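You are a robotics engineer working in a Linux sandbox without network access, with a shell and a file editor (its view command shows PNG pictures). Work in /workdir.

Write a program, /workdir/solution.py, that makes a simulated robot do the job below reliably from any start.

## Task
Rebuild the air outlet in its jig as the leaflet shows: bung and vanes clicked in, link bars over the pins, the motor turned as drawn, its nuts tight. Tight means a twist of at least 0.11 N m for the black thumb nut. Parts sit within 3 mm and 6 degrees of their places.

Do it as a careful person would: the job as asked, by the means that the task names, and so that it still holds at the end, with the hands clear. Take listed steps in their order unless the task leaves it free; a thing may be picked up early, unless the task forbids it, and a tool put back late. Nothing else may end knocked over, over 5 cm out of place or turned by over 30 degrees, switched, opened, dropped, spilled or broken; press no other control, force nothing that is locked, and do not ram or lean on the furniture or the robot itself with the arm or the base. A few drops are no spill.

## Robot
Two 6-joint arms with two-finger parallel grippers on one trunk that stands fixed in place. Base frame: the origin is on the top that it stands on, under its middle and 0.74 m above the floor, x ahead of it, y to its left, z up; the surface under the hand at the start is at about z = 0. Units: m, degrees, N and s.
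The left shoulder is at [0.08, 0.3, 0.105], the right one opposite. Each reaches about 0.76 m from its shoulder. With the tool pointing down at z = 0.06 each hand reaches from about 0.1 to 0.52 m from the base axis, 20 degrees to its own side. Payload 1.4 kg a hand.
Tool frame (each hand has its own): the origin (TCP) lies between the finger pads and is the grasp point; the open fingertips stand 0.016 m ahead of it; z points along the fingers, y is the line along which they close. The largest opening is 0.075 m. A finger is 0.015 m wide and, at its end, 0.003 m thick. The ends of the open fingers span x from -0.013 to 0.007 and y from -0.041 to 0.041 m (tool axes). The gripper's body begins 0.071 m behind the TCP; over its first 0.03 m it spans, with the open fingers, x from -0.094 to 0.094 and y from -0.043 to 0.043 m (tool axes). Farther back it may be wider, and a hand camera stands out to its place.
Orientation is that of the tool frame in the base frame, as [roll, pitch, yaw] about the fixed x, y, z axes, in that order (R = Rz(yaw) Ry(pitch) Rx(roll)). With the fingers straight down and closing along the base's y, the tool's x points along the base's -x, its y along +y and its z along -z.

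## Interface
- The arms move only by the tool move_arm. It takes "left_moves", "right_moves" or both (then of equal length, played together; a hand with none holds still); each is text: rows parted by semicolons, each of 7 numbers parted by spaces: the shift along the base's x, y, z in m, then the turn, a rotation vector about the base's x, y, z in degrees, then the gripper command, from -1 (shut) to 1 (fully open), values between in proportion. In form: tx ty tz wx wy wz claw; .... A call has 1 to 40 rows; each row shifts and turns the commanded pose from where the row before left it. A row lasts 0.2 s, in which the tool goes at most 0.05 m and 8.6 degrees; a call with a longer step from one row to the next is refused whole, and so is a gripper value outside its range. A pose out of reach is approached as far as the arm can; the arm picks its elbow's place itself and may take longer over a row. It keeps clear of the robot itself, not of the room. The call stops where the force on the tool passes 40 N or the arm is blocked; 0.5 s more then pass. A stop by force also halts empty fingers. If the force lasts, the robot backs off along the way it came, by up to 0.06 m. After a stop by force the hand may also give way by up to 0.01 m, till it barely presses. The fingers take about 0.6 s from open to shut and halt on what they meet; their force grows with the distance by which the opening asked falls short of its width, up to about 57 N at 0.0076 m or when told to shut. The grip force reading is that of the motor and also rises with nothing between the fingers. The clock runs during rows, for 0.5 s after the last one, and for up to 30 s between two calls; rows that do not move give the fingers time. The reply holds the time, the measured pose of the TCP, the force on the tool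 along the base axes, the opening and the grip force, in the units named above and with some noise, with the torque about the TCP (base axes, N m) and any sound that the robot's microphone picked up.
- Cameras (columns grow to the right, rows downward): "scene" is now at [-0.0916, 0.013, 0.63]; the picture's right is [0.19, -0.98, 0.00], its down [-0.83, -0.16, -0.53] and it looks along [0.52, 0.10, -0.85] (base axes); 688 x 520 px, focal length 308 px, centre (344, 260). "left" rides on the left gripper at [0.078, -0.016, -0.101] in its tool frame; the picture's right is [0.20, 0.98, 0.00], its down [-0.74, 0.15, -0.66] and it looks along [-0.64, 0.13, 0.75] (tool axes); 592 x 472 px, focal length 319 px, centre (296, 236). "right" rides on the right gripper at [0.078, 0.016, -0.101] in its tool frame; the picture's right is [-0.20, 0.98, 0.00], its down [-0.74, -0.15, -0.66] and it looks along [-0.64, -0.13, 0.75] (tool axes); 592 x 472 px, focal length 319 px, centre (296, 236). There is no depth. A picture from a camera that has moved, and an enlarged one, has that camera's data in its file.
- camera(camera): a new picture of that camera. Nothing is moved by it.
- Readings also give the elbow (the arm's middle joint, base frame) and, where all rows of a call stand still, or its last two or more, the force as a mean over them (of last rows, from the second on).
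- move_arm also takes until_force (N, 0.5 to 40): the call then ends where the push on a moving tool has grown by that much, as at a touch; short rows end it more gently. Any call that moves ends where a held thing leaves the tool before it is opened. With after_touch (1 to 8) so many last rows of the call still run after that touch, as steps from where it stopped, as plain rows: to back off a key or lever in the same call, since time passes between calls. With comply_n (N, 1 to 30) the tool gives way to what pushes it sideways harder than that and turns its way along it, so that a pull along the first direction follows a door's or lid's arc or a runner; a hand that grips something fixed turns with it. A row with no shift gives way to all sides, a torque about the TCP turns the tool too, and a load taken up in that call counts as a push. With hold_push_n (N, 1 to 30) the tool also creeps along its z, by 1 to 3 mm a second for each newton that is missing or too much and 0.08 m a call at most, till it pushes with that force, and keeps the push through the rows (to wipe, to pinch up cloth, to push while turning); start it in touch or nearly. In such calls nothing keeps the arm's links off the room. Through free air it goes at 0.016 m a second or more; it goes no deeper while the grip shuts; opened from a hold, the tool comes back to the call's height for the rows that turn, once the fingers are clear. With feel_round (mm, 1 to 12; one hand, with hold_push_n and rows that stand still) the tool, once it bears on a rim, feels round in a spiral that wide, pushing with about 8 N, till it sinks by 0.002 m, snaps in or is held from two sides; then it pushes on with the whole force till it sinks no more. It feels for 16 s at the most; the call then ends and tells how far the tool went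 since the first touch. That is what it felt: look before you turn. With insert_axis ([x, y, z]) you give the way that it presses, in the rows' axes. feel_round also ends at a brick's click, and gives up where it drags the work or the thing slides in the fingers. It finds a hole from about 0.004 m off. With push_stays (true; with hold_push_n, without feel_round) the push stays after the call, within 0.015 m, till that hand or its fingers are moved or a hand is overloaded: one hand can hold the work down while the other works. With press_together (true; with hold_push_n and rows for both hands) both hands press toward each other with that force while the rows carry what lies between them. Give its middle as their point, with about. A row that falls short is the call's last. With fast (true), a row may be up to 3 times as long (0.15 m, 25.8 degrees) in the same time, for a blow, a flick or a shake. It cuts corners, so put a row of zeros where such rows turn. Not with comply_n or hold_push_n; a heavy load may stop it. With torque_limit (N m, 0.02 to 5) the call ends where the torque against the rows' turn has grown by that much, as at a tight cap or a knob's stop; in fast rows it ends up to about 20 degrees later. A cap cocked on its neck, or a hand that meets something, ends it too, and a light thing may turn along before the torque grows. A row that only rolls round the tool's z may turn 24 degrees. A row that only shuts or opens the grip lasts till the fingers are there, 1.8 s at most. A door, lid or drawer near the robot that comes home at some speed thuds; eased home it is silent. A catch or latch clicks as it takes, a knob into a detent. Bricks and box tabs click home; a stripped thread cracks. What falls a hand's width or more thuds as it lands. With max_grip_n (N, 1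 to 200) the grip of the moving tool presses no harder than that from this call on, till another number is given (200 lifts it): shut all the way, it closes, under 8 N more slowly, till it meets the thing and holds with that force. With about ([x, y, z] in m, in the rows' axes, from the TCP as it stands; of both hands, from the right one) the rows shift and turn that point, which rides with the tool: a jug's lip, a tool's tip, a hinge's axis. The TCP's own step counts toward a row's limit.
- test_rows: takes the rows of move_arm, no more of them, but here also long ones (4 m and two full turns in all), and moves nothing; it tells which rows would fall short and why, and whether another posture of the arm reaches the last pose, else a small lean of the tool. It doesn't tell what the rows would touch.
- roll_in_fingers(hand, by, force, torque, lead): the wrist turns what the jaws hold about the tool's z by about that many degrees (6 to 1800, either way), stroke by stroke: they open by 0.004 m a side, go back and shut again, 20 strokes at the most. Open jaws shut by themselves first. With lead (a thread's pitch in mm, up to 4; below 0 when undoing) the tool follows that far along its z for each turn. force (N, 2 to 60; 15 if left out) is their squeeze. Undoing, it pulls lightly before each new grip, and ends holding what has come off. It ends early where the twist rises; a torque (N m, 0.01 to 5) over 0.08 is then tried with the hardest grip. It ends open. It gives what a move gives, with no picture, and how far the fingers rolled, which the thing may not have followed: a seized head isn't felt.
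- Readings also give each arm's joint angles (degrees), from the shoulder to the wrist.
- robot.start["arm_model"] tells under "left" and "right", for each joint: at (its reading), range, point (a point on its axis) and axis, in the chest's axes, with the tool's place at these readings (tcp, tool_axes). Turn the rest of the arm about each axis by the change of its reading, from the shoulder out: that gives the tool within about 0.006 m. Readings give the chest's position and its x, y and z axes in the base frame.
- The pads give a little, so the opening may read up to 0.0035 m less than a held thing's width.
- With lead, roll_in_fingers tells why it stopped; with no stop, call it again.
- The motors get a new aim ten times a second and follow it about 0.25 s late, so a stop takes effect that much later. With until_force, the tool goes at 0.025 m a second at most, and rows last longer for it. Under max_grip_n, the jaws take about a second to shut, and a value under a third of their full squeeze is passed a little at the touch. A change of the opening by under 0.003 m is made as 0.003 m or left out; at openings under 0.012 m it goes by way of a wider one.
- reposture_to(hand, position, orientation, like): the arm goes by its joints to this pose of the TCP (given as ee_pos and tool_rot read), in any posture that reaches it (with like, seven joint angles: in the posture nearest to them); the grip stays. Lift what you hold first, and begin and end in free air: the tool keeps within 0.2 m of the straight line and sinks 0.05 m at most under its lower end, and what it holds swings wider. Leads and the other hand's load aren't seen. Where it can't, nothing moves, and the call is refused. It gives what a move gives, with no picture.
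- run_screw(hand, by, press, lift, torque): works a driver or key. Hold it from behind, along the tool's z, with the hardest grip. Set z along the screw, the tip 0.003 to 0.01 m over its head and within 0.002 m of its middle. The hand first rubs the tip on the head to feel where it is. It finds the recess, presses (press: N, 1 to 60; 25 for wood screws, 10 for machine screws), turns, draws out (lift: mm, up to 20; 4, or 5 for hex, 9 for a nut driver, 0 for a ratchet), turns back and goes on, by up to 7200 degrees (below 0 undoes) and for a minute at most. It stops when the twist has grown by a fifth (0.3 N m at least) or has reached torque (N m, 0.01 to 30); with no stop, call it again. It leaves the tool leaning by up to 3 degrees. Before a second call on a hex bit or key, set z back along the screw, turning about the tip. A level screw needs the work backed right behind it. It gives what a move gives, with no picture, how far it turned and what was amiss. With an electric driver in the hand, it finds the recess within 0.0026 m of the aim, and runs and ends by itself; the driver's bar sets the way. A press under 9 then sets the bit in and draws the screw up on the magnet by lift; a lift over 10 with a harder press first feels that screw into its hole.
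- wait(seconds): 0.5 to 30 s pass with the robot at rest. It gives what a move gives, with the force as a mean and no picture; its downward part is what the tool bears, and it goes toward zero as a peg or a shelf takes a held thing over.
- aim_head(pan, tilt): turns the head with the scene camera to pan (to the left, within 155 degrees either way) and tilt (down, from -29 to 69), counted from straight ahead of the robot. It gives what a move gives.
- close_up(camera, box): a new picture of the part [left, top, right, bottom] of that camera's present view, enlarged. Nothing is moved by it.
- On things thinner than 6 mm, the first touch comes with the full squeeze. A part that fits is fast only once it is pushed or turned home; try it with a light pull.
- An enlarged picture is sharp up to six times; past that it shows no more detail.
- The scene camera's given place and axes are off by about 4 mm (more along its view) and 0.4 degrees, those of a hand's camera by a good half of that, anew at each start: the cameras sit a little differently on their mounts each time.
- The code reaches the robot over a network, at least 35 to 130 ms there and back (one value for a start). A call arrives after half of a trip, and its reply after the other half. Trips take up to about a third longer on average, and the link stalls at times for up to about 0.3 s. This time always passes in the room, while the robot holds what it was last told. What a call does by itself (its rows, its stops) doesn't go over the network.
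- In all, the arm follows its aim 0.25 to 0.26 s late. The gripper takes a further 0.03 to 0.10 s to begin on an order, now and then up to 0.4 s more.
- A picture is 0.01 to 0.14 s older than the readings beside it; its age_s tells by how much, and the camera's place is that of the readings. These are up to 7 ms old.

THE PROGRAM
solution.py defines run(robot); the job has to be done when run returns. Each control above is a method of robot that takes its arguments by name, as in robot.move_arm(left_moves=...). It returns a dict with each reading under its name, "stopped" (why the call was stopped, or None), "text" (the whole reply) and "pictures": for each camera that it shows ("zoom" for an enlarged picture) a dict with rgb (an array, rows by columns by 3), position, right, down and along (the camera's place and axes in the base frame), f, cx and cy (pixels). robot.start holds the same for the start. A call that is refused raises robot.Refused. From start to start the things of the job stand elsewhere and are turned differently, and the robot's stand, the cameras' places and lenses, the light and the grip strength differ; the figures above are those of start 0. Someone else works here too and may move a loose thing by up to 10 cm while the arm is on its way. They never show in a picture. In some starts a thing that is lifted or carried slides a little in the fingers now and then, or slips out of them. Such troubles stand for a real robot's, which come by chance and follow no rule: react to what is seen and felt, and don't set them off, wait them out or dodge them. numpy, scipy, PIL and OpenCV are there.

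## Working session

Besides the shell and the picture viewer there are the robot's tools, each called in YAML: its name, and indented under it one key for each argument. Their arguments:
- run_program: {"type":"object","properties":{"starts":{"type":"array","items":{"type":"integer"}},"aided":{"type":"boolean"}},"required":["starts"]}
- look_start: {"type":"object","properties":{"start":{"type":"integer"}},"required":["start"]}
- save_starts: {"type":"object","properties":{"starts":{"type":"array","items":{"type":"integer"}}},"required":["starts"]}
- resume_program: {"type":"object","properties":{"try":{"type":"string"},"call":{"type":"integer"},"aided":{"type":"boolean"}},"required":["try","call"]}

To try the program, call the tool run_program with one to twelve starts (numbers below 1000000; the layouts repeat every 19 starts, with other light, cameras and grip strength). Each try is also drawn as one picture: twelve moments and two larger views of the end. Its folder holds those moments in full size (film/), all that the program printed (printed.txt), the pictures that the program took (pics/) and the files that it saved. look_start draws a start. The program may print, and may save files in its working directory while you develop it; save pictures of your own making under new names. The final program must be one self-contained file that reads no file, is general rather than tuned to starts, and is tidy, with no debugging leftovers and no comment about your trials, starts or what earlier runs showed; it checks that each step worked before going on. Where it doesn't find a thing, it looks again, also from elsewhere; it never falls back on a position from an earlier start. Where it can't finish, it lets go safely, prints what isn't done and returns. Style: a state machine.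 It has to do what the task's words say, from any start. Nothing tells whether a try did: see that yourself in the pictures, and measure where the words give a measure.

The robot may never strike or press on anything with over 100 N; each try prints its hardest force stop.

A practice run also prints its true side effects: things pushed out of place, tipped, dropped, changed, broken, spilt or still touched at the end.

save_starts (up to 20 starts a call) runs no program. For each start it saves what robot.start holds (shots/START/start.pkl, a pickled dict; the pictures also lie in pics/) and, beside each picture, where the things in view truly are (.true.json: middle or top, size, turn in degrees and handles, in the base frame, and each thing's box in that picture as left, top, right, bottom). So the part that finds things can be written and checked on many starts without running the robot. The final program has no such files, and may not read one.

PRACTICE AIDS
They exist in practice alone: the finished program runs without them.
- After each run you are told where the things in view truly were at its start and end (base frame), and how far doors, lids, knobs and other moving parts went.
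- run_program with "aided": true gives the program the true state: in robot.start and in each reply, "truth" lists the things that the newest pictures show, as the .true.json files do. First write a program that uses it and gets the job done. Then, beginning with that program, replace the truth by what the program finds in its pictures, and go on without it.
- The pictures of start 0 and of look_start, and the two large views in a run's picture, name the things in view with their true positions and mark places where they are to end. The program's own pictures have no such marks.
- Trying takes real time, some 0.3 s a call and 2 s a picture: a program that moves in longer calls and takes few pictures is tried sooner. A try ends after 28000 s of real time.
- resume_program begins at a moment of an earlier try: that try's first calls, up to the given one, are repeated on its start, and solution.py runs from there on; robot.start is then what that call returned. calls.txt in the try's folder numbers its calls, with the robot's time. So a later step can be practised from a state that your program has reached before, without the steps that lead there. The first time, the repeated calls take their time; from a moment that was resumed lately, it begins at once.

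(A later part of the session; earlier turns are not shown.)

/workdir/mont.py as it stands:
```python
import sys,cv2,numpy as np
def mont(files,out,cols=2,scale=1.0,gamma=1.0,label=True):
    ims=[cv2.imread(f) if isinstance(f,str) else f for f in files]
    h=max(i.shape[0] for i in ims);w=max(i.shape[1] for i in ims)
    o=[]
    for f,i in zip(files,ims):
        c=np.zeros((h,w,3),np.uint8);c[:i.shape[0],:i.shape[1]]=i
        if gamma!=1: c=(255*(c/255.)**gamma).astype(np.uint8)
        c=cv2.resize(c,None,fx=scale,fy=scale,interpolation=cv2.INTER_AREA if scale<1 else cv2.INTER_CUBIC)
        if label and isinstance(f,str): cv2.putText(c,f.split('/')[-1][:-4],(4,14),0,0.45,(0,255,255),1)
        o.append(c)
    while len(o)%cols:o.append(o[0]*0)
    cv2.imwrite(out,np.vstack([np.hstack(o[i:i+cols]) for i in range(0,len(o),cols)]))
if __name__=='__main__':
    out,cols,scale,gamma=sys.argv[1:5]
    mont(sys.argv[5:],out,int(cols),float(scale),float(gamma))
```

View /workdir/tmp/m.png

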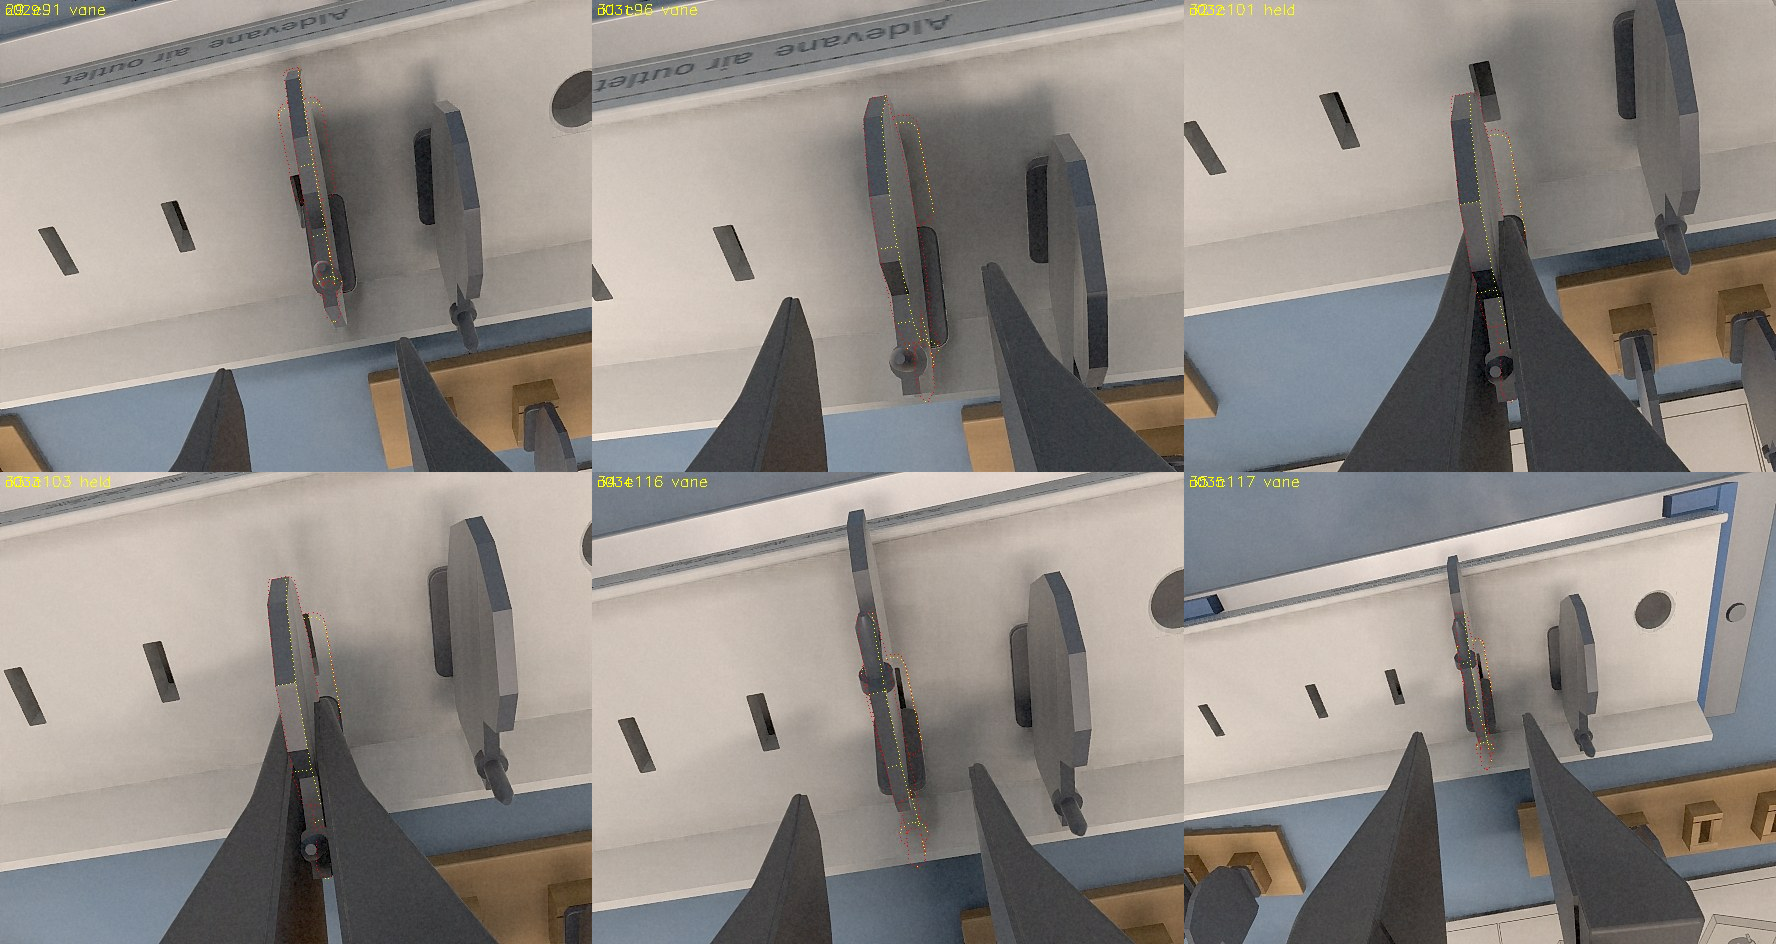

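```bash
cd /workdir; grep -l "no click" runs/0{27,31,33,34,35}_*/printed.txt; grep -h "do not bear" runs/0{27,31,33,34,35}_*/printed.txt | sort | uniq -c; echo; grep -n "fit vane OK" runs/035_*/log.txt | awk '{ for(i=1;i<=NF;i++) if($i=="sup" && $(i+1)<0.76) print }' | cut -c1-170
```

```text
runs/035_start23/printed.txt
runs/035_start29/printed.txt

runs/035_start21/log.txt:183: 164    fit vane OK sup 0.55 n71 col 0.61 sh 0.73 at [326.7 182.5  39.8] yaw 4 up 1.00 moved [ 5.6  4.4 -4.   3.3  0.3  3.6] n065
runs/035_start22/log.txt:332: 277    fit vane OK sup 0.72 n161 col 0.73 sh 1.00 at [228.7   0.1 173.5] yaw 30 up 0.85 moved [-0.7  1.1  0.2  0.5  0.2  0.5] n082
runs/035_start23/log.txt:104:  91    fit vane OK sup 0.72 n91 col 0.58 sh 0.73 at [305.  -72.1  37.5] yaw -1 up 1.00 moved [-12.7   3.4  -6.2  -2.   -1.4  -1.2] n029
runs/035_start23/log.txt:108:  94    fit vane OK sup 0.58 n72 col 0.65 sh 0.70 at [308.8 -71.6  35. ] yaw 1 up 1.00 moved [ 2.3  0.9 -2.7  0.1  3.3  2.1] n030
runs/035_start23/log.txt:110:  96    fit vane OK sup 0.52 n81 col 0.63 sh 0.70 at [307.6 -70.6  36. ] yaw 1 up 1.00 moved [-1.1  1.2  1.   0.6 -0.2  0.5] n031
runs/035_start23/log.txt:137: 117    fit vane OK sup 0.55 n68 col 0.84 sh 0.83 at [317.1 -77.   43. ] yaw 0 up 1.00 moved [-1.2 -0.9 -0.8 -0.6  0.   0.4] n035
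runs/035_start25/log.txt:488: 427    fit vane OK sup 0.54 n175 col 0.70 sh 1.00 at [227.6  -1.5 169.9] yaw -100 up 0.84 moved [ 1.4  0.2 -0.2  0.8 -2.5 -0.1] n118
runs/035_start26/log.txt:262: 218    fit vane OK sup 0.69 n167 col 0.65 sh 0.95 at [329.3 -29.5  50.2] yaw -1 up 0.98 moved [-2.2 -0.1  1.2  0.1  1.1  0. ] n053
runs/035_start26/log.txt:316: 262    fit vane OK sup 0.72 n156 col 0.76 sh 0.70 at [419.2 -29.3   4.3] yaw -44 up -0.09 moved [-0.6 -0.6 -0.7 -1.1 -0.  -0.8] n061
runs/035_start27/log.txt:94:  78    fit vane OK sup 0.73 n238 col 0.83 sh 1.00 at [443.8 216.9   8. ] yaw 70 up 0.08 moved [ 0.5  2.2  1.6  7.8  1.7 -6. ] n041
runs/035_start27/log.txt:108:  95    fit vane OK sup 0.66 n136 col 0.63 sh 1.00 at [227.1   2.8 171.1] yaw 27 up 0.29 moved [-0.3  0.1 -2.4  0.2 -0.2  0.5] n046
runs/035_start28/log.txt:159: 127    fit vane OK sup 0.73 n227 col 0.93 sh 0.98 at [507.6 143.8   9.4] yaw 128 up -0.01 moved [ -5.6   9.1 -13.9  -2.6  -5.2  -2.7] n033
runs/035_start28/log.txt:360: 297    fit vane OK sup 0.75 n172 col 0.61 sh 1.00 at [230.5  -0.4 167.5] yaw -144 up 0.67 moved [ 0.1 -1.8 -1.8 -0.2 -0.1  0.2] n070
runs/035_start29/log.txt:297: 252    fit vane OK sup 0.73 n178 col 0.46 sh 1.00 at [226.7   0.7 167.7] yaw 10 up 0.20 moved [-1.6 -0.6 -2.2  0.4  1.2  0.5] n074
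runs/035_start29/log.txt:400: 347    fit vane OK sup 0.55 n113 col 0.69 sh 0.81 at [298.2  20.4  41.7] yaw 6 up 1.00 moved [-15.7   0.5  -2.    2.   -1.    2.5] n092
runs/035_start29/log.txt:404: 350    fit vane OK sup 0.59 n77 col 0.58 sh 0.73 at [295.7  20.2  40.2] yaw 4 up 1.00 moved [-3.9  0.2 -1.7  0.7  3.5 -1.9] n093
runs/035_start29/log.txt:406: 352    fit vane OK sup 0.53 n88 col 0.55 sh 0.73 at [292.9  19.1  39.9] yaw 4 up 1.00 moved [-3.1 -1.5 -0.4 -1.5  0.6 -0.1] n094
runs/035_start29/log.txt:457: 390    fit vane OK sup 0.52 n72 col 0.74 sh 0.81 at [313.8  18.5  42. ] yaw 3 up 1.00 moved [-0.7 -3.  -1.8  0.5  0.2  0.4] n100
runs/035_start29/log.txt:519: 451    fit vane OK sup 0.54 n122 col 0.59 sh 1.00 at [297.5  45.8 154.6] yaw -105 up 0.86 moved [ 2.2  2.1  2.  -0.3 -0.2 -0.4] n130
runs/035_start30/log.txt:308: 251    fit vane OK sup 0.73 n163 col 0.63 sh 1.00 at [227.6  -1.2 172.5] yaw -156 up 0.56 moved [ 2.5  1.4  0.4 -0.2 -0.3  0.4] n085
runs/035_start30/log.txt:352: 293    fit vane OK sup 0.72 n126 col 0.61 sh 0.94 at [ 271.8 -116.8   47.9] yaw -0 up 0.99 moved [ 7.6  1.5  4.1 -7.8  4.3 -0.4] n091
```

```bash
cd /workdir; n=$(grep -n "no clear way" runs/035_start21/log.txt | head -1 | cut -d: -f1); sed -n "$((n-45)),$((n+25))p" runs/035_start21/log.txt | cut -c1-190
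```

```text
 160 DROPPED [  4.4 126.4 122.9]
 160   SETBACK Stopped('dropped on purpose')
 160 vane 2 recover t285 real438 left off [  4.4  -0.6 101.9] [-0.4 -1.   0.3] F[ 0.1 -0.7 -0.5] gap 0.0
 161 vane 2 choose t286 real438 left F[0.1 1.2 0.2] gap 20.1
 161 vane 2 plan t286 real439 left F[0.1 1.2 0.2] gap 20.1
 161   move left final w3 cost 0.5 to [325.  179.7  21. ] lean 20>20
 161 vane 2 pick t286 real439 left F[0.1 1.2 0.2] gap 20.1
 164    fit vane OK sup 0.55 n71 col 0.61 sh 0.73 at [326.7 182.5  39.8] yaw 4 up 1.00 moved [ 5.6  4.4 -4.   3.3  0.3  3.6] n065
 165       steer [-1.4  1.1 -4. ] F[0.6 1.1 1.6] gap 34.0
 166    fit vane NO sup 0.40 n62 col 0.63 sh 0.73 at [326.3 184.   37.9] yaw 9 up 1.00 moved [-0.3  1.3 -2.  -1.3  0.1  5.1] n066
 167       steer [-0.7  0.9 -0.3] F[ 0.2  1.5 -1.8] gap 34.0
 167 vane 2 find t295 real448 left F[ 0.2  1.5 -1.8] gap 34.0
 168    frame True 0.95 n282 m0.94 tcp moved [-0.3  0.1  0.1] [0.  0.1 0. ] 
 168   survey left [210.  151.5 172.1] walls [ 800. -560.  680.] lost ['vane']
 169    fit vane NO sup 0.28 n84 col 0.48 sh 0.78 at [302.7 199.2  26.2] yaw -105 up 0.15 moved [-3.5  6.8 -2.1  5.1 -0.1  1.5] n067
 170    fit vane NO sup 0.74 n30 col 0.72 sh 0.22 at [404.4 189.6  -3.6] yaw 134 up -0.20 moved [-3.   1.1  1.6  2.5  2.8 -1.1] n068
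 171    fit vane NO sup 0.64 n29 col 0.77 sh 0.23 at [395.  189.9   1.2] yaw 132 up 0.12 moved [-0.4  0.7 -0.6  1.3 -1.5  2.2] n069
 173    frame True 0.99 n164 m0.98 tcp moved [-0.2 -0.7 -0.1] [-0.1  0.1 -0.1] 
 173   survey left [ 95.7 173.3 237.3] walls [ 800. -560.  680.] lost ['vane']
 174    fit vane NO sup 0.33 n65 col 0.51 sh 1.00 at [626.2 672.6   4.4] yaw -100 up -0.06 moved [ 3.3  0.2 -5.1  6.2  0.7 -7.3] n070
 175    fit vane NO sup 0.34 n36 col 0.57 sh 1.00 at [604.9 672.    5. ] yaw 55 up 0.22 moved [ 4.2 -4.8 -2.6 -0.1 -2.6 18.7] n071
 176    fit vane NO sup 0.28 n25 col 0.60 sh 0.81 at [515.3 650.1  25. ] yaw 62 up -0.15 moved [ 0.4  0.1  1.  -0.6  0.3 -5.2] n072
 178    frame True 0.93 n181 m0.93 tcp moved [-0.3 -0.6  0.1] [-0.  -0.  -0.1] 
 178   survey left [299. 326. 235.] walls [ 800. -560.  680.] lost ['vane']
 179    fit vane OK sup 0.78 n242 col 0.87 sh 0.97 at [334.  179.1  45.2] yaw -6 up 0.10 moved [18.5 14.1  3.1 -8.9  3.   1.9] n073
 179 vane 2 plan t317 real492 left F[-3.3  0.6 -2.2] gap 34.0
 179   move left meet w3 cost 15.6 to [314.2 -56.3 142.8] lean 9>80
 179 vane 2 pick t317 real498 left F[-3.3  0.6 -2.2] gap 34.0
 182    fit vane OK sup 0.85 n188 col 0.62 sh 1.00 at [333.6 179.6  45.7] yaw -7 up 0.10 moved [-2.3 -1.9 -0.3 -0.1 -0.1 -0. ] n074
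 183       steer [-0.5  1.8  1. ] F[0.6 0.7 0.9] gap 20.1
 184    fit vane OK sup 0.89 n201 col 0.52 sh 1.00 at [333.5 179.3  46.1] yaw -8 up 0.10 moved [ 0.4 -0.3  0.1  0.   0.  -0.1] n075
 185       steer [-0.2 -0.4 -0.2] F[0.4 0.1 1.2] gap 20.1
 187       steer [ 0.3 -0.2 -1.5] off [ 42.6 234.4 -76.6] [ 65.1 -57.9 -13.2] F[ 0.7 -0.5 -2.3] gap 2.0
 187 vane 2 hand_over t340 real517 left off [ 42.6 234.4 -76.6] [ 65.1 -57.9 -13.2] F[ 0.7 -0.5 -2.3] gap 2.0
 189    frame False 0.97 n39 m0.97 tcp moved [0. 0. 0.] [0. 0. 0.] n076
 189    held 0.95/0.51 0.93/0.51 0.93/0.51 shift [0.  0.4 0.4] [ 0.  -0.1  0.1] n077
 193       steer [-1.3 -1.  -3.4] F[-2.  -0.1  1.9] gap 20.4
 194    fit vane OK sup 0.88 n190 col 0.62 sh 1.00 at [299.8 -50.9 159.4] yaw 52 up 0.76 moved [-0.1  1.2 -1.3  0.2  0.4 -0.3] n078
 195       steer [ 1.5 -0.8 -4. ] F[-2.2 -0.7  0.8] gap 20.4
 196       steer [ 1.9 -1.6 -2.1] F[ 1.4 -0.1 -2.3] gap 20.4
 197       steer [ 0.7 -0.8  0.7] F[-1.9 -1.6 -1.5] gap 20.4
 201       steer [ 0.2  0.5 -0.4] F[-5.4 -1.6 -0.2] gap 20.1
 201 vane 2 plan t371 real555 left F[-5.4 -1.6 -0.2] gap 20.1
 203   move right final w3 cost 7.0 to [325.  179.7  21. ] lean 67>60
 203 vane 2 insert t378 real595 right off [  -9.8 -235.5  124.3] [-38.1 -17.9  49.7] F[0.6 0.3 0. ] gap 2.4
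 205   SETBACK Setback('the right arm finds no clear way')
 205 vane 2 recover t410 real654 right off [ -86.  -231.2  373.2] [ 19.1 -29.7  33.1] F[ 2.1  0.9 -2.4] gap 2.4
 205 vane 2 plan t410 real654 right off [ -86.  -231.2  373.2] [ 19.1 -29.7  33.1] F[ 2.1  0.9 -2.4] gap 2.4
 205   move right final w3 cost 7.0 to [325.  179.7  21. ] lean 67>60
 205 vane 2 insert t410 real667 right off [ -86.  -231.2  373.2] [ 19.1 -29.7  33.1] F[ 2.1  0.9 -2.4] gap 2.4
 205   SETBACK Setback('the right arm finds no clear way')
 205 vane 2 recover t410 real677 right off [ -86.  -231.2  373.2] [ 19.1 -29.7  33.1] F[ 2.1  0.9 -2.4] gap 2.4
 205 vane 2 plan t410 real677 right off [ -86.  -231.2  373.2] [ 19.1 -29.7  33.1] F[ 2.1  0.9 -2.4] gap 2.4
 205   move right final w3 cost 7.0 to [325.  179.7  21. ] lean 67>60
 205 vane 2 insert t410 real698 right off [ -86.  -231.2  373.2] [ 19.1 -29.7  33.1] F[ 2.1  0.9 -2.4] gap 2.4
 205   SETBACK Setback('the right arm finds no clear way')
 205 vane 2 recover t410 real705 right off [ -86.  -231.2  373.2] [ 19.1 -29.7  33.1] F[ 2.1  0.9 -2.4] gap 2.4
 205 vane 2 plan t410 real705 right off [ -86.  -231.2  373.2] [ 19.1 -29.7  33.1] F[ 2.1  0.9 -2.4] gap 2.4
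 205   move right final w3 cost 7.0 to [325.  179.7  21. ] lean 67>60
 205 vane 2 insert t410 real720 right off [ -86.  -231.2  373.2] [ 19.1 -29.7  33.1] F[ 2.1  0.9 -2.4] gap 2.4
 205   SETBACK Setback('the right arm finds no clear way')
 205 vane 2 recover t410 real731 right off [ -86.  -231.2  373.2] [ 19.1 -29.7  33.1] F[ 2.1  0.9 -2.4] gap 2.4
 205 vane 2 plan t410 real731 right off [ -86.  -231.2  373.2] [ 19.1 -29.7  33.1] F[ 2.1  0.9 -2.4] gap 2.4
 205   move right final w3 cost 7.0 to [325.  179.7  21. ] lean 67>60
 205 vane 2 insert t410 real757 right off [ -86.  -231.2  373.2] [ 19.1 -29.7  33.1] F[ 2.1  0.9 -2.4] gap 2.4
 205   SETBACK Setback('the right arm finds no clear way')
 205 vane 2 recover t410 real773 right off [ -86.  -231.2  373.2] [ 19.1 -29.7  33.1] F[ 2.1  0.9 -2.4] gap 2.4
 205 vane 2 plan t410 real773 right off [ -86.  -231.2  373.2] [ 19.1 -29.7  33.1] F[ 2.1  0.9 -2.4] gap 2.4
 205   move right final w3 cost 7.0 to [325.  179.7  21. ] lean 67>60
 205 vane 2 insert t410 real790 right off [ -86.  -231.2  373.2] [ 19.1 -29.7  33.1] F[ 2.1  0.9 -2.4] gap 2.4
 205   SETBACK Setback('the right arm finds no clear way')
```

```bash
cd /workdir; n=$(grep -n "does not get round" runs/035_start24/log.txt | head -1 | cut -d: -f1); sed -n "$((n-18)),$((n+50))p" runs/035_start24/log.txt | cut -c1-170
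```

```text
 154 vane 5 recover t252 real405 left off [19.  -8.8 56.7] [-2.  -2.3  6.2] F[ 0.  -0.1  0.1] gap 0.0
 155 vane 5 choose t253 real406 left F[-0.3  1.1  0.1] gap 19.9
 155 vane 5 plan t253 real406 left F[-0.3  1.1  0.1] gap 19.9
 155 vane 5 find t253 real406 left F[-0.3  1.1  0.1] gap 19.9
 156    frame True 0.96 n373 m0.95 tcp moved [-0.7  0.2 -0.6] [ 0.1  0.2 -0.1] 
 156   survey left [168.6  72.3 196.4] walls [ 720. -500.  720.] lost ['vane']
 157    fit vane OK sup 0.83 n146 col 0.79 sh 0.67 at [337.7 136.6   4.6] yaw -22 up -0.09 moved [  1.6   5.9  -4.4  11.5 -12.3  -8.9] n058
 157 vane 5 plan t253 real411 left F[-0.3  1.1  0.1] gap 19.9
 157   move left meet w50 cost 10.0 to [251.1  -3.6 161.1] lean 4>56
 157 vane 5 pick t253 real418 left F[-0.3  1.1  0.1] gap 19.9
 160    fit vane OK sup 0.86 n283 col 0.96 sh 1.00 at [336.4 136.8   5.4] yaw -22 up -0.08 moved [-1.3 -1.1 -0.4 -0.7 -0.  -0.5] n059
 161       steer [-3.6  3.1 14.9] F[ 4.6  0.  16.7] gap 61.6
 162    fit vane OK sup 0.84 n343 col 0.94 sh 1.00 at [337.5 136.3   4.7] yaw -22 up -0.08 moved [ 1.2  0.3  0.  -0.7  0.  -0.8] n060
 164       steer [-5.1  4.6 31.2] F[ 2.9 -0.9  5.5] gap 61.6
 165       steer [-5.5  3.9 19. ] F[ 2.1  2.  16.9] gap 61.6
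 167       steer [-5.2  4.6 31. ] F[2.7 0.5 6.3] gap 61.6
 168       steer [-5.6  3.9 19. ] F[ 2.2  1.9 17.6] gap 61.6
 170       steer [-5.4  4.7 31.1] F[1.3 0.8 4.8] gap 61.6
 170   SETBACK Setback('the hand does not get round it')
 170 vane 5 recover t284 real449 left F[1.3 0.8 4.8] gap 61.6
 171       steer [0.4 0.5 3.6] F[ 0.1 -0.2 -2.2] gap 61.6
 171 vane 5 choose t286 real451 left F[ 0.1 -0.2 -2.2] gap 61.6
 171 vane 5 plan t286 real451 left F[ 0.1 -0.2 -2.2] gap 61.6
 171   move left meet w50 cost 17.8 to [251.1  -3.6 161.1] lean 4>56
 171 vane 5 pick t286 real458 left F[ 0.1 -0.2 -2.2] gap 61.6
 174    fit vane OK sup 0.91 n297 col 0.96 sh 1.00 at [337.6 136.7   5.2] yaw -22 up -0.08 moved [-0.1 -0.9  0.4 -0.8  0.1 -0.9] n061
 175       steer [-8.3  3.7 14.3] F[ 4.5 -0.7 16.8] gap 61.6
 176    fit vane OK sup 0.84 n348 col 0.97 sh 1.00 at [337.9 136.7   4.5] yaw -22 up -0.08 moved [ 0.3  0.4  0.1 -0.6  0.  -0.8] n062
 178       steer [-9.3  4.  30.9] F[ 3.1 -0.8  5.7] gap 61.6
 179       steer [-9.8  3.3 18.9] F[ 1.3  0.7 18.4] gap 61.6
 181       steer [-9.4  4.1 31. ] F[ 2.3 -1.4  6.3] gap 61.6
 182       steer [-10.    3.5  19. ] F[ 0.8 -1.  19. ] gap 61.6
 184       steer [-9.3  4.1 31. ] F[ 1.9 -0.9  5.5] gap 61.6
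 184   SETBACK Setback('the hand does not get round it')
 184 vane 5 recover t312 real488 left F[ 1.9 -0.9  5.5] gap 61.6
 185       steer [0.9 0.8 5.1] F[ 0.2 -0.4 -1.9] gap 61.6
 185 vane 5 choose t314 real490 left F[ 0.2 -0.4 -1.9] gap 61.6
 185 vane 5 plan t314 real490 left F[ 0.2 -0.4 -1.9] gap 61.6
 185   move left meet w50 cost 25.7 to [251.1  -3.6 161.1] lean 4>56
 185 vane 5 pick t314 real500 left F[ 0.2 -0.4 -1.9] gap 61.6
 188    fit vane OK sup 0.86 n282 col 0.95 sh 0.98 at [337.  136.5   5. ] yaw -22 up -0.09 moved [-0.8 -0.8 -0.6 -0.8  0.2 -0.8] n063
 190       steer [-8.4  4.9 14.9] F[1.2 0.6 4.3] gap 61.6
 191    fit vane OK sup 0.85 n333 col 0.94 sh 0.98 at [336.9 135.2   5.1] yaw -22 up -0.08 moved [ 0.2 -0.4 -1.2 -0.7  0.2 -0.8] n064
 193       steer [-8.5  7.5 30.5] F[2.2 0.1 5.8] gap 61.6
 195       steer [-9.   7.  18.6] F[ 1.1 -0.6  4. ] gap 61.6
 197       steer [-8.3  7.5 30.4] F[ 1.1 -0.1  4.6] gap 61.6
 198       steer [-8.9  6.8 18.4] F[ 2.8  2.9 18.7] gap 61.6
 200       steer [-8.3  7.5 30.5] F[ 2.1 -0.5  5.9] gap 61.6
 200   SETBACK Setback('the hand does not get round it')
 200 vane 5 recover t342 real528 left F[ 2.1 -0.5  5.9] gap 61.6
 201       steer [ 1.1 -0.   3.8] F[ 0.  -1.3 -2. ] gap 61.6
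 201 vane 5 choose t344 real530 left F[ 0.  -1.3 -2. ] gap 61.6
 201 vane 5 plan t344 real530 left F[ 0.  -1.3 -2. ] gap 61.6
 201   move left meet w56 cost 8.0 to [314.1  65.5 150.1] lean 4>34
 201 vane 5 pick t344 real537 left F[ 0.  -1.3 -2. ] gap 61.6
 204    fit vane OK sup 0.96 n256 col 0.89 sh 1.00 at [335.9 136.2   5.1] yaw -22 up -0.09 moved [-1.2 -0.5  0.5 -1.2 -0.2 -0.4] n065
 206       steer [-9.8  5.3 16.6] F[1.6 0.6 5. ] gap 65.5
 207    fit vane OK sup 0.93 n273 col 0.92 sh 0.98 at [337.8 135.5   5.3] yaw -22 up -0.09 moved [ 2.  -0.7  0.  -1.   0.1 -0.8] n066
 209       steer [-12.2   7.1  31.8] F[1.6 0.4 5.7] gap 65.5
 211       steer [-12.7   6.4  20.1] F[0.7 0.2 5. ] gap 65.5
 213       steer [-12.3   6.6  32. ] F[2.2 0.8 6.4] gap 65.5
 215       steer [-12.9   6.   20. ] F[-0.1  0.2  4.5] gap 65.5
 217       steer [-12.6   6.6  31.9] F[0.7 0.2 7.2] gap 65.5
 217   SETBACK Setback('the hand does not get round it')
 217 vane 5 recover t377 real568 left F[0.7 0.2 7.2] gap 65.5
 218       steer [ 1.8 -0.3  3.5] F[-1.1 -1.  -2.1] gap 65.8
 218 vane 5 choose t379 real570 left F[-1.1 -1.  -2.1] gap 65.8
 218 vane 5 plan t379 real570 left F[-1.1 -1.  -2.1] gap 65.8
 218   move left meet w56 cost 21.6 to [314.1  65.5 150.1] lean 4>34
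```

```bash
cd /workdir; cat src/e_arm.py
```

```text
# ----------------------------------------------------------------------------- arms

class Setback(Exception):
    """Something did not go as it should."""


class Stopped(Setback):
    """The robot ended a move early."""


class Chain:
    """Kinematics of one arm.  The methods take any number of postures at once."""

    USED = [0, 1, 3, 4, 5, 6]
    JOINTS = np.array([(0, 0, 0), (20, 0, 105), (20, 0, 369), (-40, 0, 614), (-40, 0, 688), (-40, 0, 688)]) * MM
    WRIST = np.array([-44, 0, -166.3]) * MM

    def __init__(self, start, side, foot=np.eye(4), tip=np.eye(4)):
        model = start["arm_model"][side]
        self.sign = 1 if side == "left" else -1
        self.range = np.radians(model["range"])[self.USED]
        self.foot = shift(*np.round(model["point"][0][:2], 3)) @ foot
        self.points = apply(self.foot, self.JOINTS)
        self.axes = np.array([-self.sign * EZ, EY, EY, EY, -self.sign * EX, EY]) @ self.foot[:3, :3].T
        self.upright = self.foot @ pose(self.JOINTS[5], rot(self.sign * EX * 90 * DEG)) @ pose(-self.WRIST) @ tip
        self.twists = np.zeros((6, 4, 4))
        self.twists[:, :3, :3] = np.cross(np.eye(3), self.axes[:, None])
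        self.twists[:, :3, 3] = np.cross(self.points, self.axes)

    def links(self, q):
        """How each link has moved from the upright posture."""
        angle = np.asarray(q)[..., None, None]
        t = np.eye(4) + np.sin(angle) * self.twists + (1 - np.cos(angle)) * (self.twists @ self.twists)
        for k in range(1, 6):
            t[..., k, :, :] = t[..., k - 1, :, :] @ t[..., k, :, :]
        return t

    def tool(self, q):
        return self.links(q)[..., 5, :, :] @ self.upright

    def joints(self, links):
        return np.einsum("...kij,kj->...ki", links[..., :3, :3], self.points) + links[..., :3, 3]

    def jacobian(self, q):
        links = self.links(q)
        tool = links[..., 5, :, :] @ self.upright
        axes = np.einsum("...kij,kj->...ki", links[..., :3, :3], self.axes)
        swing = np.cross(axes, tool[..., None, :3, 3] - self.joints(links))
        return tool, np.concatenate([swing, axes], -1).swapaxes(-1, -2)

    def balls(self, q, gap, load=np.zeros((0, 4))):
        """Middles and radii of the balls that cover the arm, its gripper and a load (balls in tool axes)."""
        links = self.links(q)
        frames = [links[..., k, :, :] @ self.foot for k in range(5)] + [links[..., 5, :, :] @ self.upright]
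        groups = [np.multiply(g, (MM, MM * self.sign, MM, MM)) for g in LINK_BALLS + [GRIPPER_BALLS]]
        groups += [FINGER_BALLS, load]
        middles = [g[:, :3] @ t[..., :3, :3].swapaxes(-1, -2) + t[..., None, :3, 3]
                   for g, t in zip(groups, frames + frames[-1:] * 2)]
        middles[6] += np.multiply.outer(gap, np.sign(FINGER_BALLS[:, 1:2]) / 2) * frames[5][..., None, :3, 1]
        return np.concatenate(middles, -2), np.concatenate(groups)[:, 3]

    def solve(self, goals):
        """Joint angles for tool poses, elbow up, and how far they keep from their limits."""
        moved = inv(self.foot) @ goals @ inv(self.upright) @ self.foot
        x, y, z = np.moveaxis(moved[..., :3, :3] @ self.JOINTS[5] + moved[..., :3, 3], -1, 0)
        bearing = np.arctan2(y, x)
        c, s = np.cos(bearing)[..., None], np.sin(bearing)[..., None]
        first, second, third = np.moveaxis(moved[..., :3, :3], -2, 0) * -self.sign
        first, second = c * first + s * second, c * second - s * first
        pitch = np.arctan2(first[..., 1], third[..., 1])
        sway = np.arccos(np.clip(-self.sign * second[..., 1], -1, 1))
        roll = np.arctan2(second[..., 0], -second[..., 2])
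        shoulder, elbow, knuckle, wrist = self.JOINTS[1:5] @ (1, 0, 1j)
        upper, fore = elbow - shoulder, knuckle - elbow
        reach = np.hypot(x, y) + 1j * z - (wrist - knuckle) * np.exp(-1j * pitch) - shoulder
        cosine = (abs(reach) ** 2 - abs(upper) ** 2 - abs(fore) ** 2) / abs(2 * upper * fore)
        bend = np.angle(fore / upper) + np.arccos(np.clip(cosine, -1, 1))
        lean = np.angle((upper + fore * np.exp(-1j * bend)) / reach)
        q = np.stack([-self.sign * bearing, lean, bend, wrap(pitch - lean - bend), sway, roll], -1)
        room = np.minimum(q - self.range[:, 0], self.range[:, 1] - q).min(-1)
        return q, np.minimum(room, 2 * (0.96 - cosine))


class Calibration:
    """How an arm differs from its readings, learnt from its camera's views of the frame.

    The unknowns, six each: the place of its foot, that of its tip, the joints' offsets,
    their sag, which grows with the tool's lever, and a rest that fades as the arm moves on.
    """

    PLAY = np.array([0.19, 0.07, 0.07, 0.07, 0.16, 0.08]) * DEG
    REST = 0.16 * DEG
    NOISE = spread(0.05, 0.05, 0.05, 0.02, 0.02, 0.02)

    def __init__(self, start, side):
        self.start, self.side = start, side
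        self.chain = Chain(start, side)
        self.foot = self.chain.foot
        self.x = np.zeros(30)
        self.doubt = block_diag(spread(11, 11, 7, 0.7, 0.7, 0.9), spread(0.5, 0.5, 0.5, 0.2, 0.2, 0.2),
                                *(np.eye(6) * v ** 2 for v in (2 * DEG, 1.5 * DEG, self.REST)))
        self.slack = np.zeros(6)

    def error(self, q, slack):
        offsets, sag, rest = self.x[12:].reshape(3, 6)
        return offsets + sag * self.chain.jacobian(q)[1][..., 2, :] + rest - self.PLAY * slack

    def moved(self, by):
        self.slack = np.clip(self.slack + by / self.PLAY, -1, 1)
        kept = np.exp(-np.abs(by).max() / (30 * DEG))
        self.x[24:] *= kept
        self.doubt[24:] *= kept
        self.doubt[:, 24:] *= kept
        self.doubt[24:, 24:] += np.eye(6) * (1 - kept ** 2) * self.REST ** 2

    def expect(self, q, mount, thing):
        """A thing's pose in the camera's axes, and how it changes with the unknowns."""
        def motion(origin):
            return adjoint(inv(thing) @ origin)

        tool, jacobian = self.chain.jacobian(q + self.error(q, self.slack))
        joints = motion(pose(tool[:3, 3])) @ jacobian
        return inv(tool @ mount) @ thing, -np.hstack([motion(self.foot), motion(tool), joints,
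                                                      joints * jacobian[2], joints])

    def observe(self, q, mount, frame, fit):
        noise, before = fit.covariance + self.NOISE, self.x
        for _ in range(3):
            seen, slope = self.expect(q, mount, frame)
            gain = self.doubt @ slope.T @ np.linalg.inv(slope @ self.doubt @ slope.T + noise)
            self.x = before + gain @ (as_six(inv(seen) @ fit.pose) + slope @ (self.x - before))
            self.chain = Chain(self.start, self.side, offset(self.x[:6]), offset(self.x[6:12]))
        self.chain.range += np.clip(self.x[12:18, None], (0, -np.inf), (np.inf, 0))
        self.doubt = self.doubt - gain @ slope @ self.doubt
        self.doubt = (self.doubt + self.doubt.T) / 2


class Arm:
    """One arm: what it reads, what it was last told, and how its joints trail that.

    A joint comes to rest a dead band short of its aim, so each aim is set that much
    ahead of the angle wanted.  The band and a bias are learnt from every free move.
    Tool poses given to or by an arm are true ones, as far as the calibration knows.
    """

    BAND = np.array([0.5, 1.1, 1.0, 1.5, 1.15, 0.95]) * DEG
    STIFFNESS = np.array([80, 80, 80, 10, 10, 10])

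    def __init__(self, robot, side):
        self.robot, self.side = robot, side
        self.motors, self.calibration = Chain(robot.start, side), Calibration(robot.start, side)
        self.q, self.claw = np.radians(robot.start[side + "_joint angles"])[Chain.USED], 1.0
        self.lag = np.c_[np.zeros(6), self.BAND]
        self.lag_doubt = np.eye(2) * (self.BAND[:, None, None] * 0.4) ** 2
        self.hold, self.clicked, self.trail, self.mishaps = None, False, [], []
        self.take(robot.start)
        self.aim = self.motors.tool(self.q)

    def take(self, reply):
        """Takes the readings; the finer ones of the tool's place sharpen the angles."""
        q = np.radians(reply[self.side + "_joint angles"])[Chain.USED]
        tool, jacobian = self.motors.jacobian(q)
        swing, miss = jacobian[:3], reply[self.side + "_ee_pos"] - tool[:3, 3]
        self.set_angles(q + swing.T @ np.linalg.solve(swing @ swing.T + 0.02 * np.eye(3), miss))
        self.gap = reply[self.side + "_finger_gap"]
        self.torque = np.array(reply[self.side + "_wrist_torque"])
        self.clicked |= any(word in str(reply.get("heard")) for word in ("snap", "click"))
        self.reply = reply

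    def set_angles(self, q):
        self.calibration.moved(q - self.q)
        self.q = q

    @property
    def chain(self):
        return self.calibration.chain

    def true_angles(self):
        return self.q + self.calibration.error(self.q, self.calibration.slack)

    def tool(self):
        return self.chain.tool(self.true_angles())

    def balls(self):
        return self.chain.balls(self.true_angles(), self.gap)

    def postures(self, tools):
        path, room = self.chain.solve(np.array(tools))
        if room.min() < 0:
            raise Setback("the %s arm does not reach there" % self.side)
        return path

    def steer(self, goal, step=6 * MM, **options):
        """Moves the tool along a straight line."""
        first = self.tool()
        move, twist = goal[:3, 3] - first[:3, 3], rotvec(goal @ inv(first))
        n = int(max(np.linalg.norm(move) / step, np.linalg.norm(twist) * 0.2 / step)) + 1
        self.follow(self.postures([pose(first[:3, 3] + s * move, rot(s * twist) @ first[:3, :3])
                                   for s in np.arange(1, n + 1) / n]), **options)

    def approach(self, goal, run_up, distance, angle, tries=3):
        """Steers to a pose.  Joints stick in small moves, so a miss is mended with a new run-up."""
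        for k in range(tries):
            if close_to(self.tool(), goal, distance, angle):
                break
            if np.linalg.norm(goal[:3, 3] - self.tool()[:3, 3]) < 0.6 * np.linalg.norm(run_up) or k:
                self.steer(pose(-run_up) @ goal)
            self.steer(goal)

    def travel(self, way):
        """Goes from posture to posture, slowing down at each."""
        path = []
        for a, b in zip(way, way[1:]):
            tips = self.chain.tool(np.linspace(a, b, 6))[:, :3, 3]
            length = np.linalg.norm(np.diff(tips, axis=0), axis=1).sum()
            s = np.linspace(0, 1, int(max(length / 0.022, np.abs(b - a).max() / (5 * DEG))) + 3)[1:, None]
            path += list(a + (b - a) * (s - 0.11 * np.sin(2 * np.pi * s)))
        self.follow(np.array(path), rest=3)

    def send(self, aims, **options):
        """Moves the aim through some poses, in rows that are rounded as the robot rounds them."""
        rows = []
        for aim in aims:
            move, twist = aim[:3, 3] - self.aim[:3, 3], rotvec(aim @ inv(self.aim)) / DEG
            n = int(max(np.linalg.norm(move) / 0.048, np.linalg.norm(twist) / 8.3)) + 1
            row = np.r_[(move / n).round(4), (twist / n).round(2), self.claw]
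            rows += [" ".join("%.4f" % v for v in row)] * n
            self.aim = pose(self.aim[:3, 3] + n * row[:3], rot(n * row[3:6] * DEG) @ self.aim[:3, :3])
        for k in range(0, len(rows), 40):
            self.take(self.robot.move_arm(**{self.side + "_moves": ";".join(rows[k:k + 40])}, **options))
            trouble = self.reply["stopped"] or ("out of reach" in self.reply["text"] and "a pose is out of reach")
            if trouble:
                self.reset_aim()
                raise Stopped(trouble)

    def reset_aim(self):
        """Sets the aim to where the tool is; after a stop of either arm it is no longer known."""
        self.aim = self.motors.tool(self.q)
        with suppress(self.robot.Refused):
            self.take(self.robot.reposture_to(
                hand=self.side, position=self.aim[:3, 3].tolist(), like=self.reply[self.side + "_joint angles"],
                orientation=Rotation.from_matrix(self.aim[:3, :3]).as_euler("xyz", degrees=True).tolist()))
        self.lag[:, 0] = 0

    def give(self, q, force, point):
        """How far the aims have to lead the joints for a force (N) at a point."""
        tool, jacobian = self.chain.jacobian(q)
        return jacobian.T @ np.r_[force, np.cross(point - tool[:3, 3], force)] / self.STIFFNESS

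    def follow(self, path, rest=2, free=True, give=0, **options):
        """Goes through true postures, with all joints starting and arriving together."""
        begin = self.true_angles()
        steps = np.diff(np.vstack([begin, path]), axis=0)
        ways = np.clip(steps * min(len(steps), 4) / (0.12 * DEG), -1, 1) ** 3
        slack = self.calibration.slack + (ways - self.calibration.slack) * np.abs(ways)
        angles = path - self.calibration.error(self.q + path - begin, slack)
        leads = self.lag[:, 0] + self.lag[:, 1] * ways + give
        aims = np.vstack([self.q + leads[0], angles + leads] + [angles[-1] + leads[-1]] * rest)
        aims = np.clip(aims, *(self.motors.range + (0.01, -0.01)).T)
        before = self.q
        self.send(self.motors.tool(aims), **options)
        if free and np.abs(angles[-1] - self.q).max() > 4 * DEG:
            self.mishaps.append(path[-1])
            self.reset_aim()
        elif free:
            last_leg = np.abs(np.sum(steps * (np.cumprod((steps * steps[-1] > 0)[::-1], 0)[::-1]), 0))
            self.learn(aims[-1], ways[-1], np.minimum(last_leg, np.abs(self.q - before) + last_leg / 2),
                       np.abs(steps).sum(0))

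    def press(self, goal, force, point=None):
        """Leans on something: aims as far past a tool pose as gives a force (N) at a point."""
        wanted = self.postures(goal)
        give = self.give(wanted, force, goal[:3, 3] if point is None else point)
        ways = np.linalg.lstsq(self.chain.jacobian(wanted)[1], np.r_[unit(force), 0, 0, 0], rcond=0.01)[0] * 2 * MM
        lead = self.lag[:, 0] + self.lag[:, 1] * np.clip(ways / (0.12 * DEG), -1, 1) ** 3
        aim = self.motors.tool(self.q + wanted - self.true_angles() + give + lead)
        self.send([self.aim @ offset(as_six(inv(self.aim) @ aim) * s) for s in (1 / 3, 2 / 3, 1, 1)])

    def learn(self, aim, ways, last_leg, travel):
        for j in range(6):
            doubt, h = self.lag_doubt[j], np.array([1.0, ways[j]])
            doubt += np.diag([0.02, 0.015]) * self.BAND[j] ** 2 * min(travel[j] / (5 * DEG) + 0.15, 1.5)
            if abs(ways[j]) == 1 and last_leg[j] > 0.15 * DEG:
                noise = (0.1 * self.BAND[j]) ** 2 * (1 + (0.5 * DEG / last_leg[j]) ** 2)
                miss = aim[j] - self.q[j] - h @ self.lag[j]
                gain = doubt @ h / max(h @ doubt @ h + noise, (miss / 3) ** 2)
                self.lag[j] += gain * miss
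                doubt -= np.outer(gain, h @ doubt)
        self.lag[:, 1] = np.clip(self.lag[:, 1], 0.3 * self.BAND, 2.2 * self.BAND)

    def grip(self, gap, **options):
        """Sets the fingers.  If something keeps them from opening, they are not left to bear on it."""
        self.claw = float(np.clip(2 * gap / OPEN - 1, -1, 1))
        self.send([self.aim] * 2, **options)
        if 5 * MM < self.gap < min(gap, OPEN) - 3.5 * MM:
            self.grip(self.gap - 2.5 * MM)


class Eye:
    """A camera.  On a hand, its true place follows from the calibration and from its fingers."""

    def __init__(self, robot, name, arm=None):
        self.robot, self.name, self.arm = robot, name, arm
        self.whole = Picture(robot.start["pictures"][name])
        self.cast = self.whole.cast()
        if arm:
            self.mount = self.told_mount = inv(arm.motors.tool(arm.q)) @ self.whole.pose
            self.whole.mask(fingers(0.04).at(inv(self.mount)), 5 * MM)

    def pose(self):
        return self.arm.tool() @ self.mount if self.arm else self.whole.pose

    def look(self, points=None, most=4.0):
        """A new picture, enlarged so far that it just holds the points (base axes)."""
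        size = self.whole.size
        if points is not None:
            pixels = np.clip(self.whole.project(apply(inv(self.pose()), points)), 0, size)
            low, high = pixels.min(0), pixels.max(0)
            half = size / 2 * max(np.max((high - low) / size), 1 / most)
            middle = np.clip((low + high) / 2, half, size - half)
        if points is None or half[0] > 0.45 * size[0]:
            picture = Picture(self.robot.camera(camera=self.name)["pictures"][self.name])
        else:
            frame = [int(v) for v in np.r_[middle - half, middle + half]]
            picture = Picture(self.robot.close_up(camera=self.name, box=frame)["pictures"]["zoom"])
        picture.tints -= np.float32(self.cast)
        if self.arm:
            self.arm.set_angles(self.arm.motors.solve(picture.pose @ inv(self.told_mount))[0])
            picture.pose = self.pose()
            picture.hide(fingers(self.arm.gap).at(inv(self.mount)))
        return picture

    def find_mount(self):
        """Finds where the camera sits from its view of the open fingers."""
        shape, told = fingers(self.arm.gap), inv(self.told_mount)
        picture = self.look(apply(self.arm.tool(), np.array([(0, -52, 22), (0, 52, 22), (0, 0, -20)]) * MM))
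        picture.cover = Shape()
        doubt = spread(2.5, 2.5, 2.5, 0.25, 0.25, 0.25)
        fits = [fit_shape(shape, picture, told @ shift(*start), doubt, None, (20, 12, 8, 4, 3), told)
                for start in 3 * MM * np.vstack([(0, 0, 0), np.eye(3), -np.eye(3)])]
        fit = max(fits, key=lambda f: f.support)
        if fit.support > 0.6:
            self.mount = inv(fit.pose)
        return fit.support > 0.6

    def find_frame(self, picture, model, frame, obstacles):
        """Fits the frame in a picture just taken and, if it fits, learns from that."""
        calibration = self.arm.calibration
        guess, slope = calibration.expect(self.arm.q, self.mount, frame)
        fit = fit_frame(model, picture, guess, slope @ calibration.doubt @ slope.T + calibration.NOISE, obstacles)
        if fit.merit < 0.6 or fit.count < 80:
            return False
        calibration.observe(self.arm.q, self.mount, frame, fit)
        picture.pose = self.pose()
        return True
```

```bash
cd /workdir; python3 mont.py tmp/m.png 2 1 1 runs/035_start24/n058.jpg runs/035_start24/n059.jpg runs/035_start24/n060.jpg runs/035_start24/n066.jpg; grep -n "WORLD frame" runs/035_start24/log.txt; n=$(grep -n "does not get round" runs/035_start22/log.txt | head -1 | cut -d: -f1); sed -n "$((n-18)),$((n+25))p" runs/035_start22/log.txt | cut -c1-170
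```

```text
55:  53 WORLD frame (array([258.5, 107.9,  19.5]), 0)
 173    fit vane NO sup 0.46 n29 col 0.51 sh 0.73 at [ 606.3 -573.    18.1] yaw -35 up 0.27 moved [  2.2   6.9  -2.4  -1.    0.3 -23.2] n058
 174    fit vane NO sup 0.46 n57 col 0.53 sh 0.91 at [ 656.3 -618.6    0.9] yaw -55 up 0.19 moved [  3.9   8.1  -1.5   0.   -0.2 -25.9] n059
 175    fit vane NO sup 0.24 n52 col 0.79 sh 0.86 at [ 313.  -170.6   26.5] yaw 72 up -0.25 moved [-3.4 12.  -2.3  4.4  1.7  8.3] n060
 177    frame True 0.96 n288 m0.95 tcp moved [ 0.7 -0.   0. ] [ 0.1 -0.  -0.1] 
 177   survey left [179.8 220.4 237.6] walls [ 780. -620.  620.] lost ['vane']
 178    fit vane NO sup 0.33 n78 col 0.76 sh 0.83 at [400.3 117.6   6.5] yaw -118 up -0.89 moved [-1.6  2.5 -3.4  4.9  5.3  8.1] n061
 179    fit vane OK sup 0.93 n149 col 0.65 sh 0.58 at [389.5 115.9   7.9] yaw -14 up 0.03 moved [-3.2 -1.  -3.  11.7 -9.8  0.7] n062
 179 vane 4 plan t316 real482 left F[ 1.2 -2.3  1.7] gap 20.1
 179   move left meet w50 cost 12.8 to [251.1  -3.6 161.1] lean 3>56
 179 vane 4 pick t316 real490 left F[ 1.2 -2.3  1.7] gap 20.1
 182    fit vane OK sup 0.82 n209 col 0.89 sh 0.91 at [388.1 115.6   8.1] yaw -14 up 0.04 moved [-2.  -1.1 -0.3  0.5 -0.3  0.1] n063
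 183       steer [-3.3 -1.1 13.7] F[ 3.6 -2.  13.6] gap 62.0
 184    fit vane OK sup 0.81 n247 col 0.80 sh 0.83 at [388.8 115.8   7.1] yaw -13 up 0.04 moved [ 0.7  1.1  0.3  0.1 -0.1 -0.2] n064
 186       steer [-4.8 -1.2 31.1] F[ 0.6 -1.   2.8] gap 62.0
 187       steer [-4.1 -0.6 19.2] F[ 1.5 -2.1 14.4] gap 62.4
 189       steer [-4.7 -0.9 31.1] F[ 1.5 -1.   4.4] gap 62.0
 190       steer [-4.3 -0.5 19.2] F[-0.5 -0.6 14.7] gap 62.4
 192       steer [-4.9 -1.1 31.1] F[ 0.  -0.9  3.2] gap 62.0
 192   SETBACK Setback('the hand does not get round it')
 192 vane 4 recover t348 real522 left F[ 0.  -0.9  3.2] gap 62.0
 193       steer [-3.3  1.3 -0.6] F[ 0.7  0.  -2.1] gap 62.4
 193 vane 4 choose t350 real524 left F[ 0.7  0.  -2.1] gap 62.4
 193 vane 4 plan t350 real524 left F[ 0.7  0.  -2.1] gap 62.4
 193   SETBACK Setback('no hand can bring it to its place')
 193 vane 4 recover t350 real525 left F[ 0.7  0.  -2.1] gap 62.4
 194       steer [ 1.1 -1.9 -0.3] F[-4.7  3.5 -2.8] gap 62.4
 194 vane 4 choose t353 real527 left F[-4.7  3.5 -2.8] gap 62.4
 194 vane 4 plan t353 real527 left F[-4.7  3.5 -2.8] gap 62.4
 194   move right final w3 cost 1.4 to [313.7  52.1  21. ] lean 20>20
 194 vane 4 pick t353 real527 left F[-4.7  3.5 -2.8] gap 62.4
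 199    fit vane board OK sup 0.91 n538 col 0.71 sh 1.00 at [ 438.1 -199.4   37.8] yaw -0 up 1.00 moved [ 2.5 -1.3 -0.2 -0.   0.   0.1] n065
 200       steer [-2.1 -1.9 -2.1] F[0.4 1.  1.1] gap 34.0
 201    fit vane board OK sup 0.89 n483 col 0.55 sh 0.52 at [ 437.7 -199.6   37.9] yaw -0 up 1.00 moved [-0.3 -0.3  0.1 -0.   0.   0. ] n066
 202       steer [0.4 0.1 1.2] F[0.2 0.3 1.7] gap 34.0
 204       steer [ 0.6  0.4 -1.4] off [ 125.6 -191.5   17.4] [-0.2  0.3 -0.1] F[-0.3 -0.3 -1.6] gap 2.6
 204 vane 4 insert t372 real546 right off [ 125.6 -191.5   17.4] [-0.2  0.3 -0.1] F[-0.3 -0.3 -1.6] gap 2.6
 206    frame True 0.95 n309 m0.94 tcp moved [-1.9  0.8 -0.9] [-0.2 -0.2  0.5] 
 206    held 0.92/0.71 0.90/0.72 0.91/0.71 shift [-0.   0.   0.4] [0.2 0.1 0. ] n067
 207       steer [-0.2 -0.2 -1.5] off [-0.3 -0.2 12.9] [-0.1  0.   0.2] F[1.4 2.7 0.6] gap 2.6
 208    frame True 0.91 n311 m0.91 tcp moved [0.1 0.2 0.7] [ 0.1 -0.   0.1] 
 208    held 0.95/0.69 0.94/0.69 shift [-0. -0. -0.] [-0.  0. -0.] n068
 209       steer [-0.2  0.   0.1] off [-0.2  0.   2.1] [ 0.   0.  -0.2] F[-0.9 -1.7  3. ] gap 2.6
 210       press 4 off [-0.6  0.1  2. ] [ 0.   0.1 -0.2] F[0.9 1.5 5.7] gap 2.6
 210 vane 4 press t384 real563 right off [-0.6  0.1  2. ] [ 0.   0.1 -0.2] F[0.9 1.5 5.7] gap 2.6
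```

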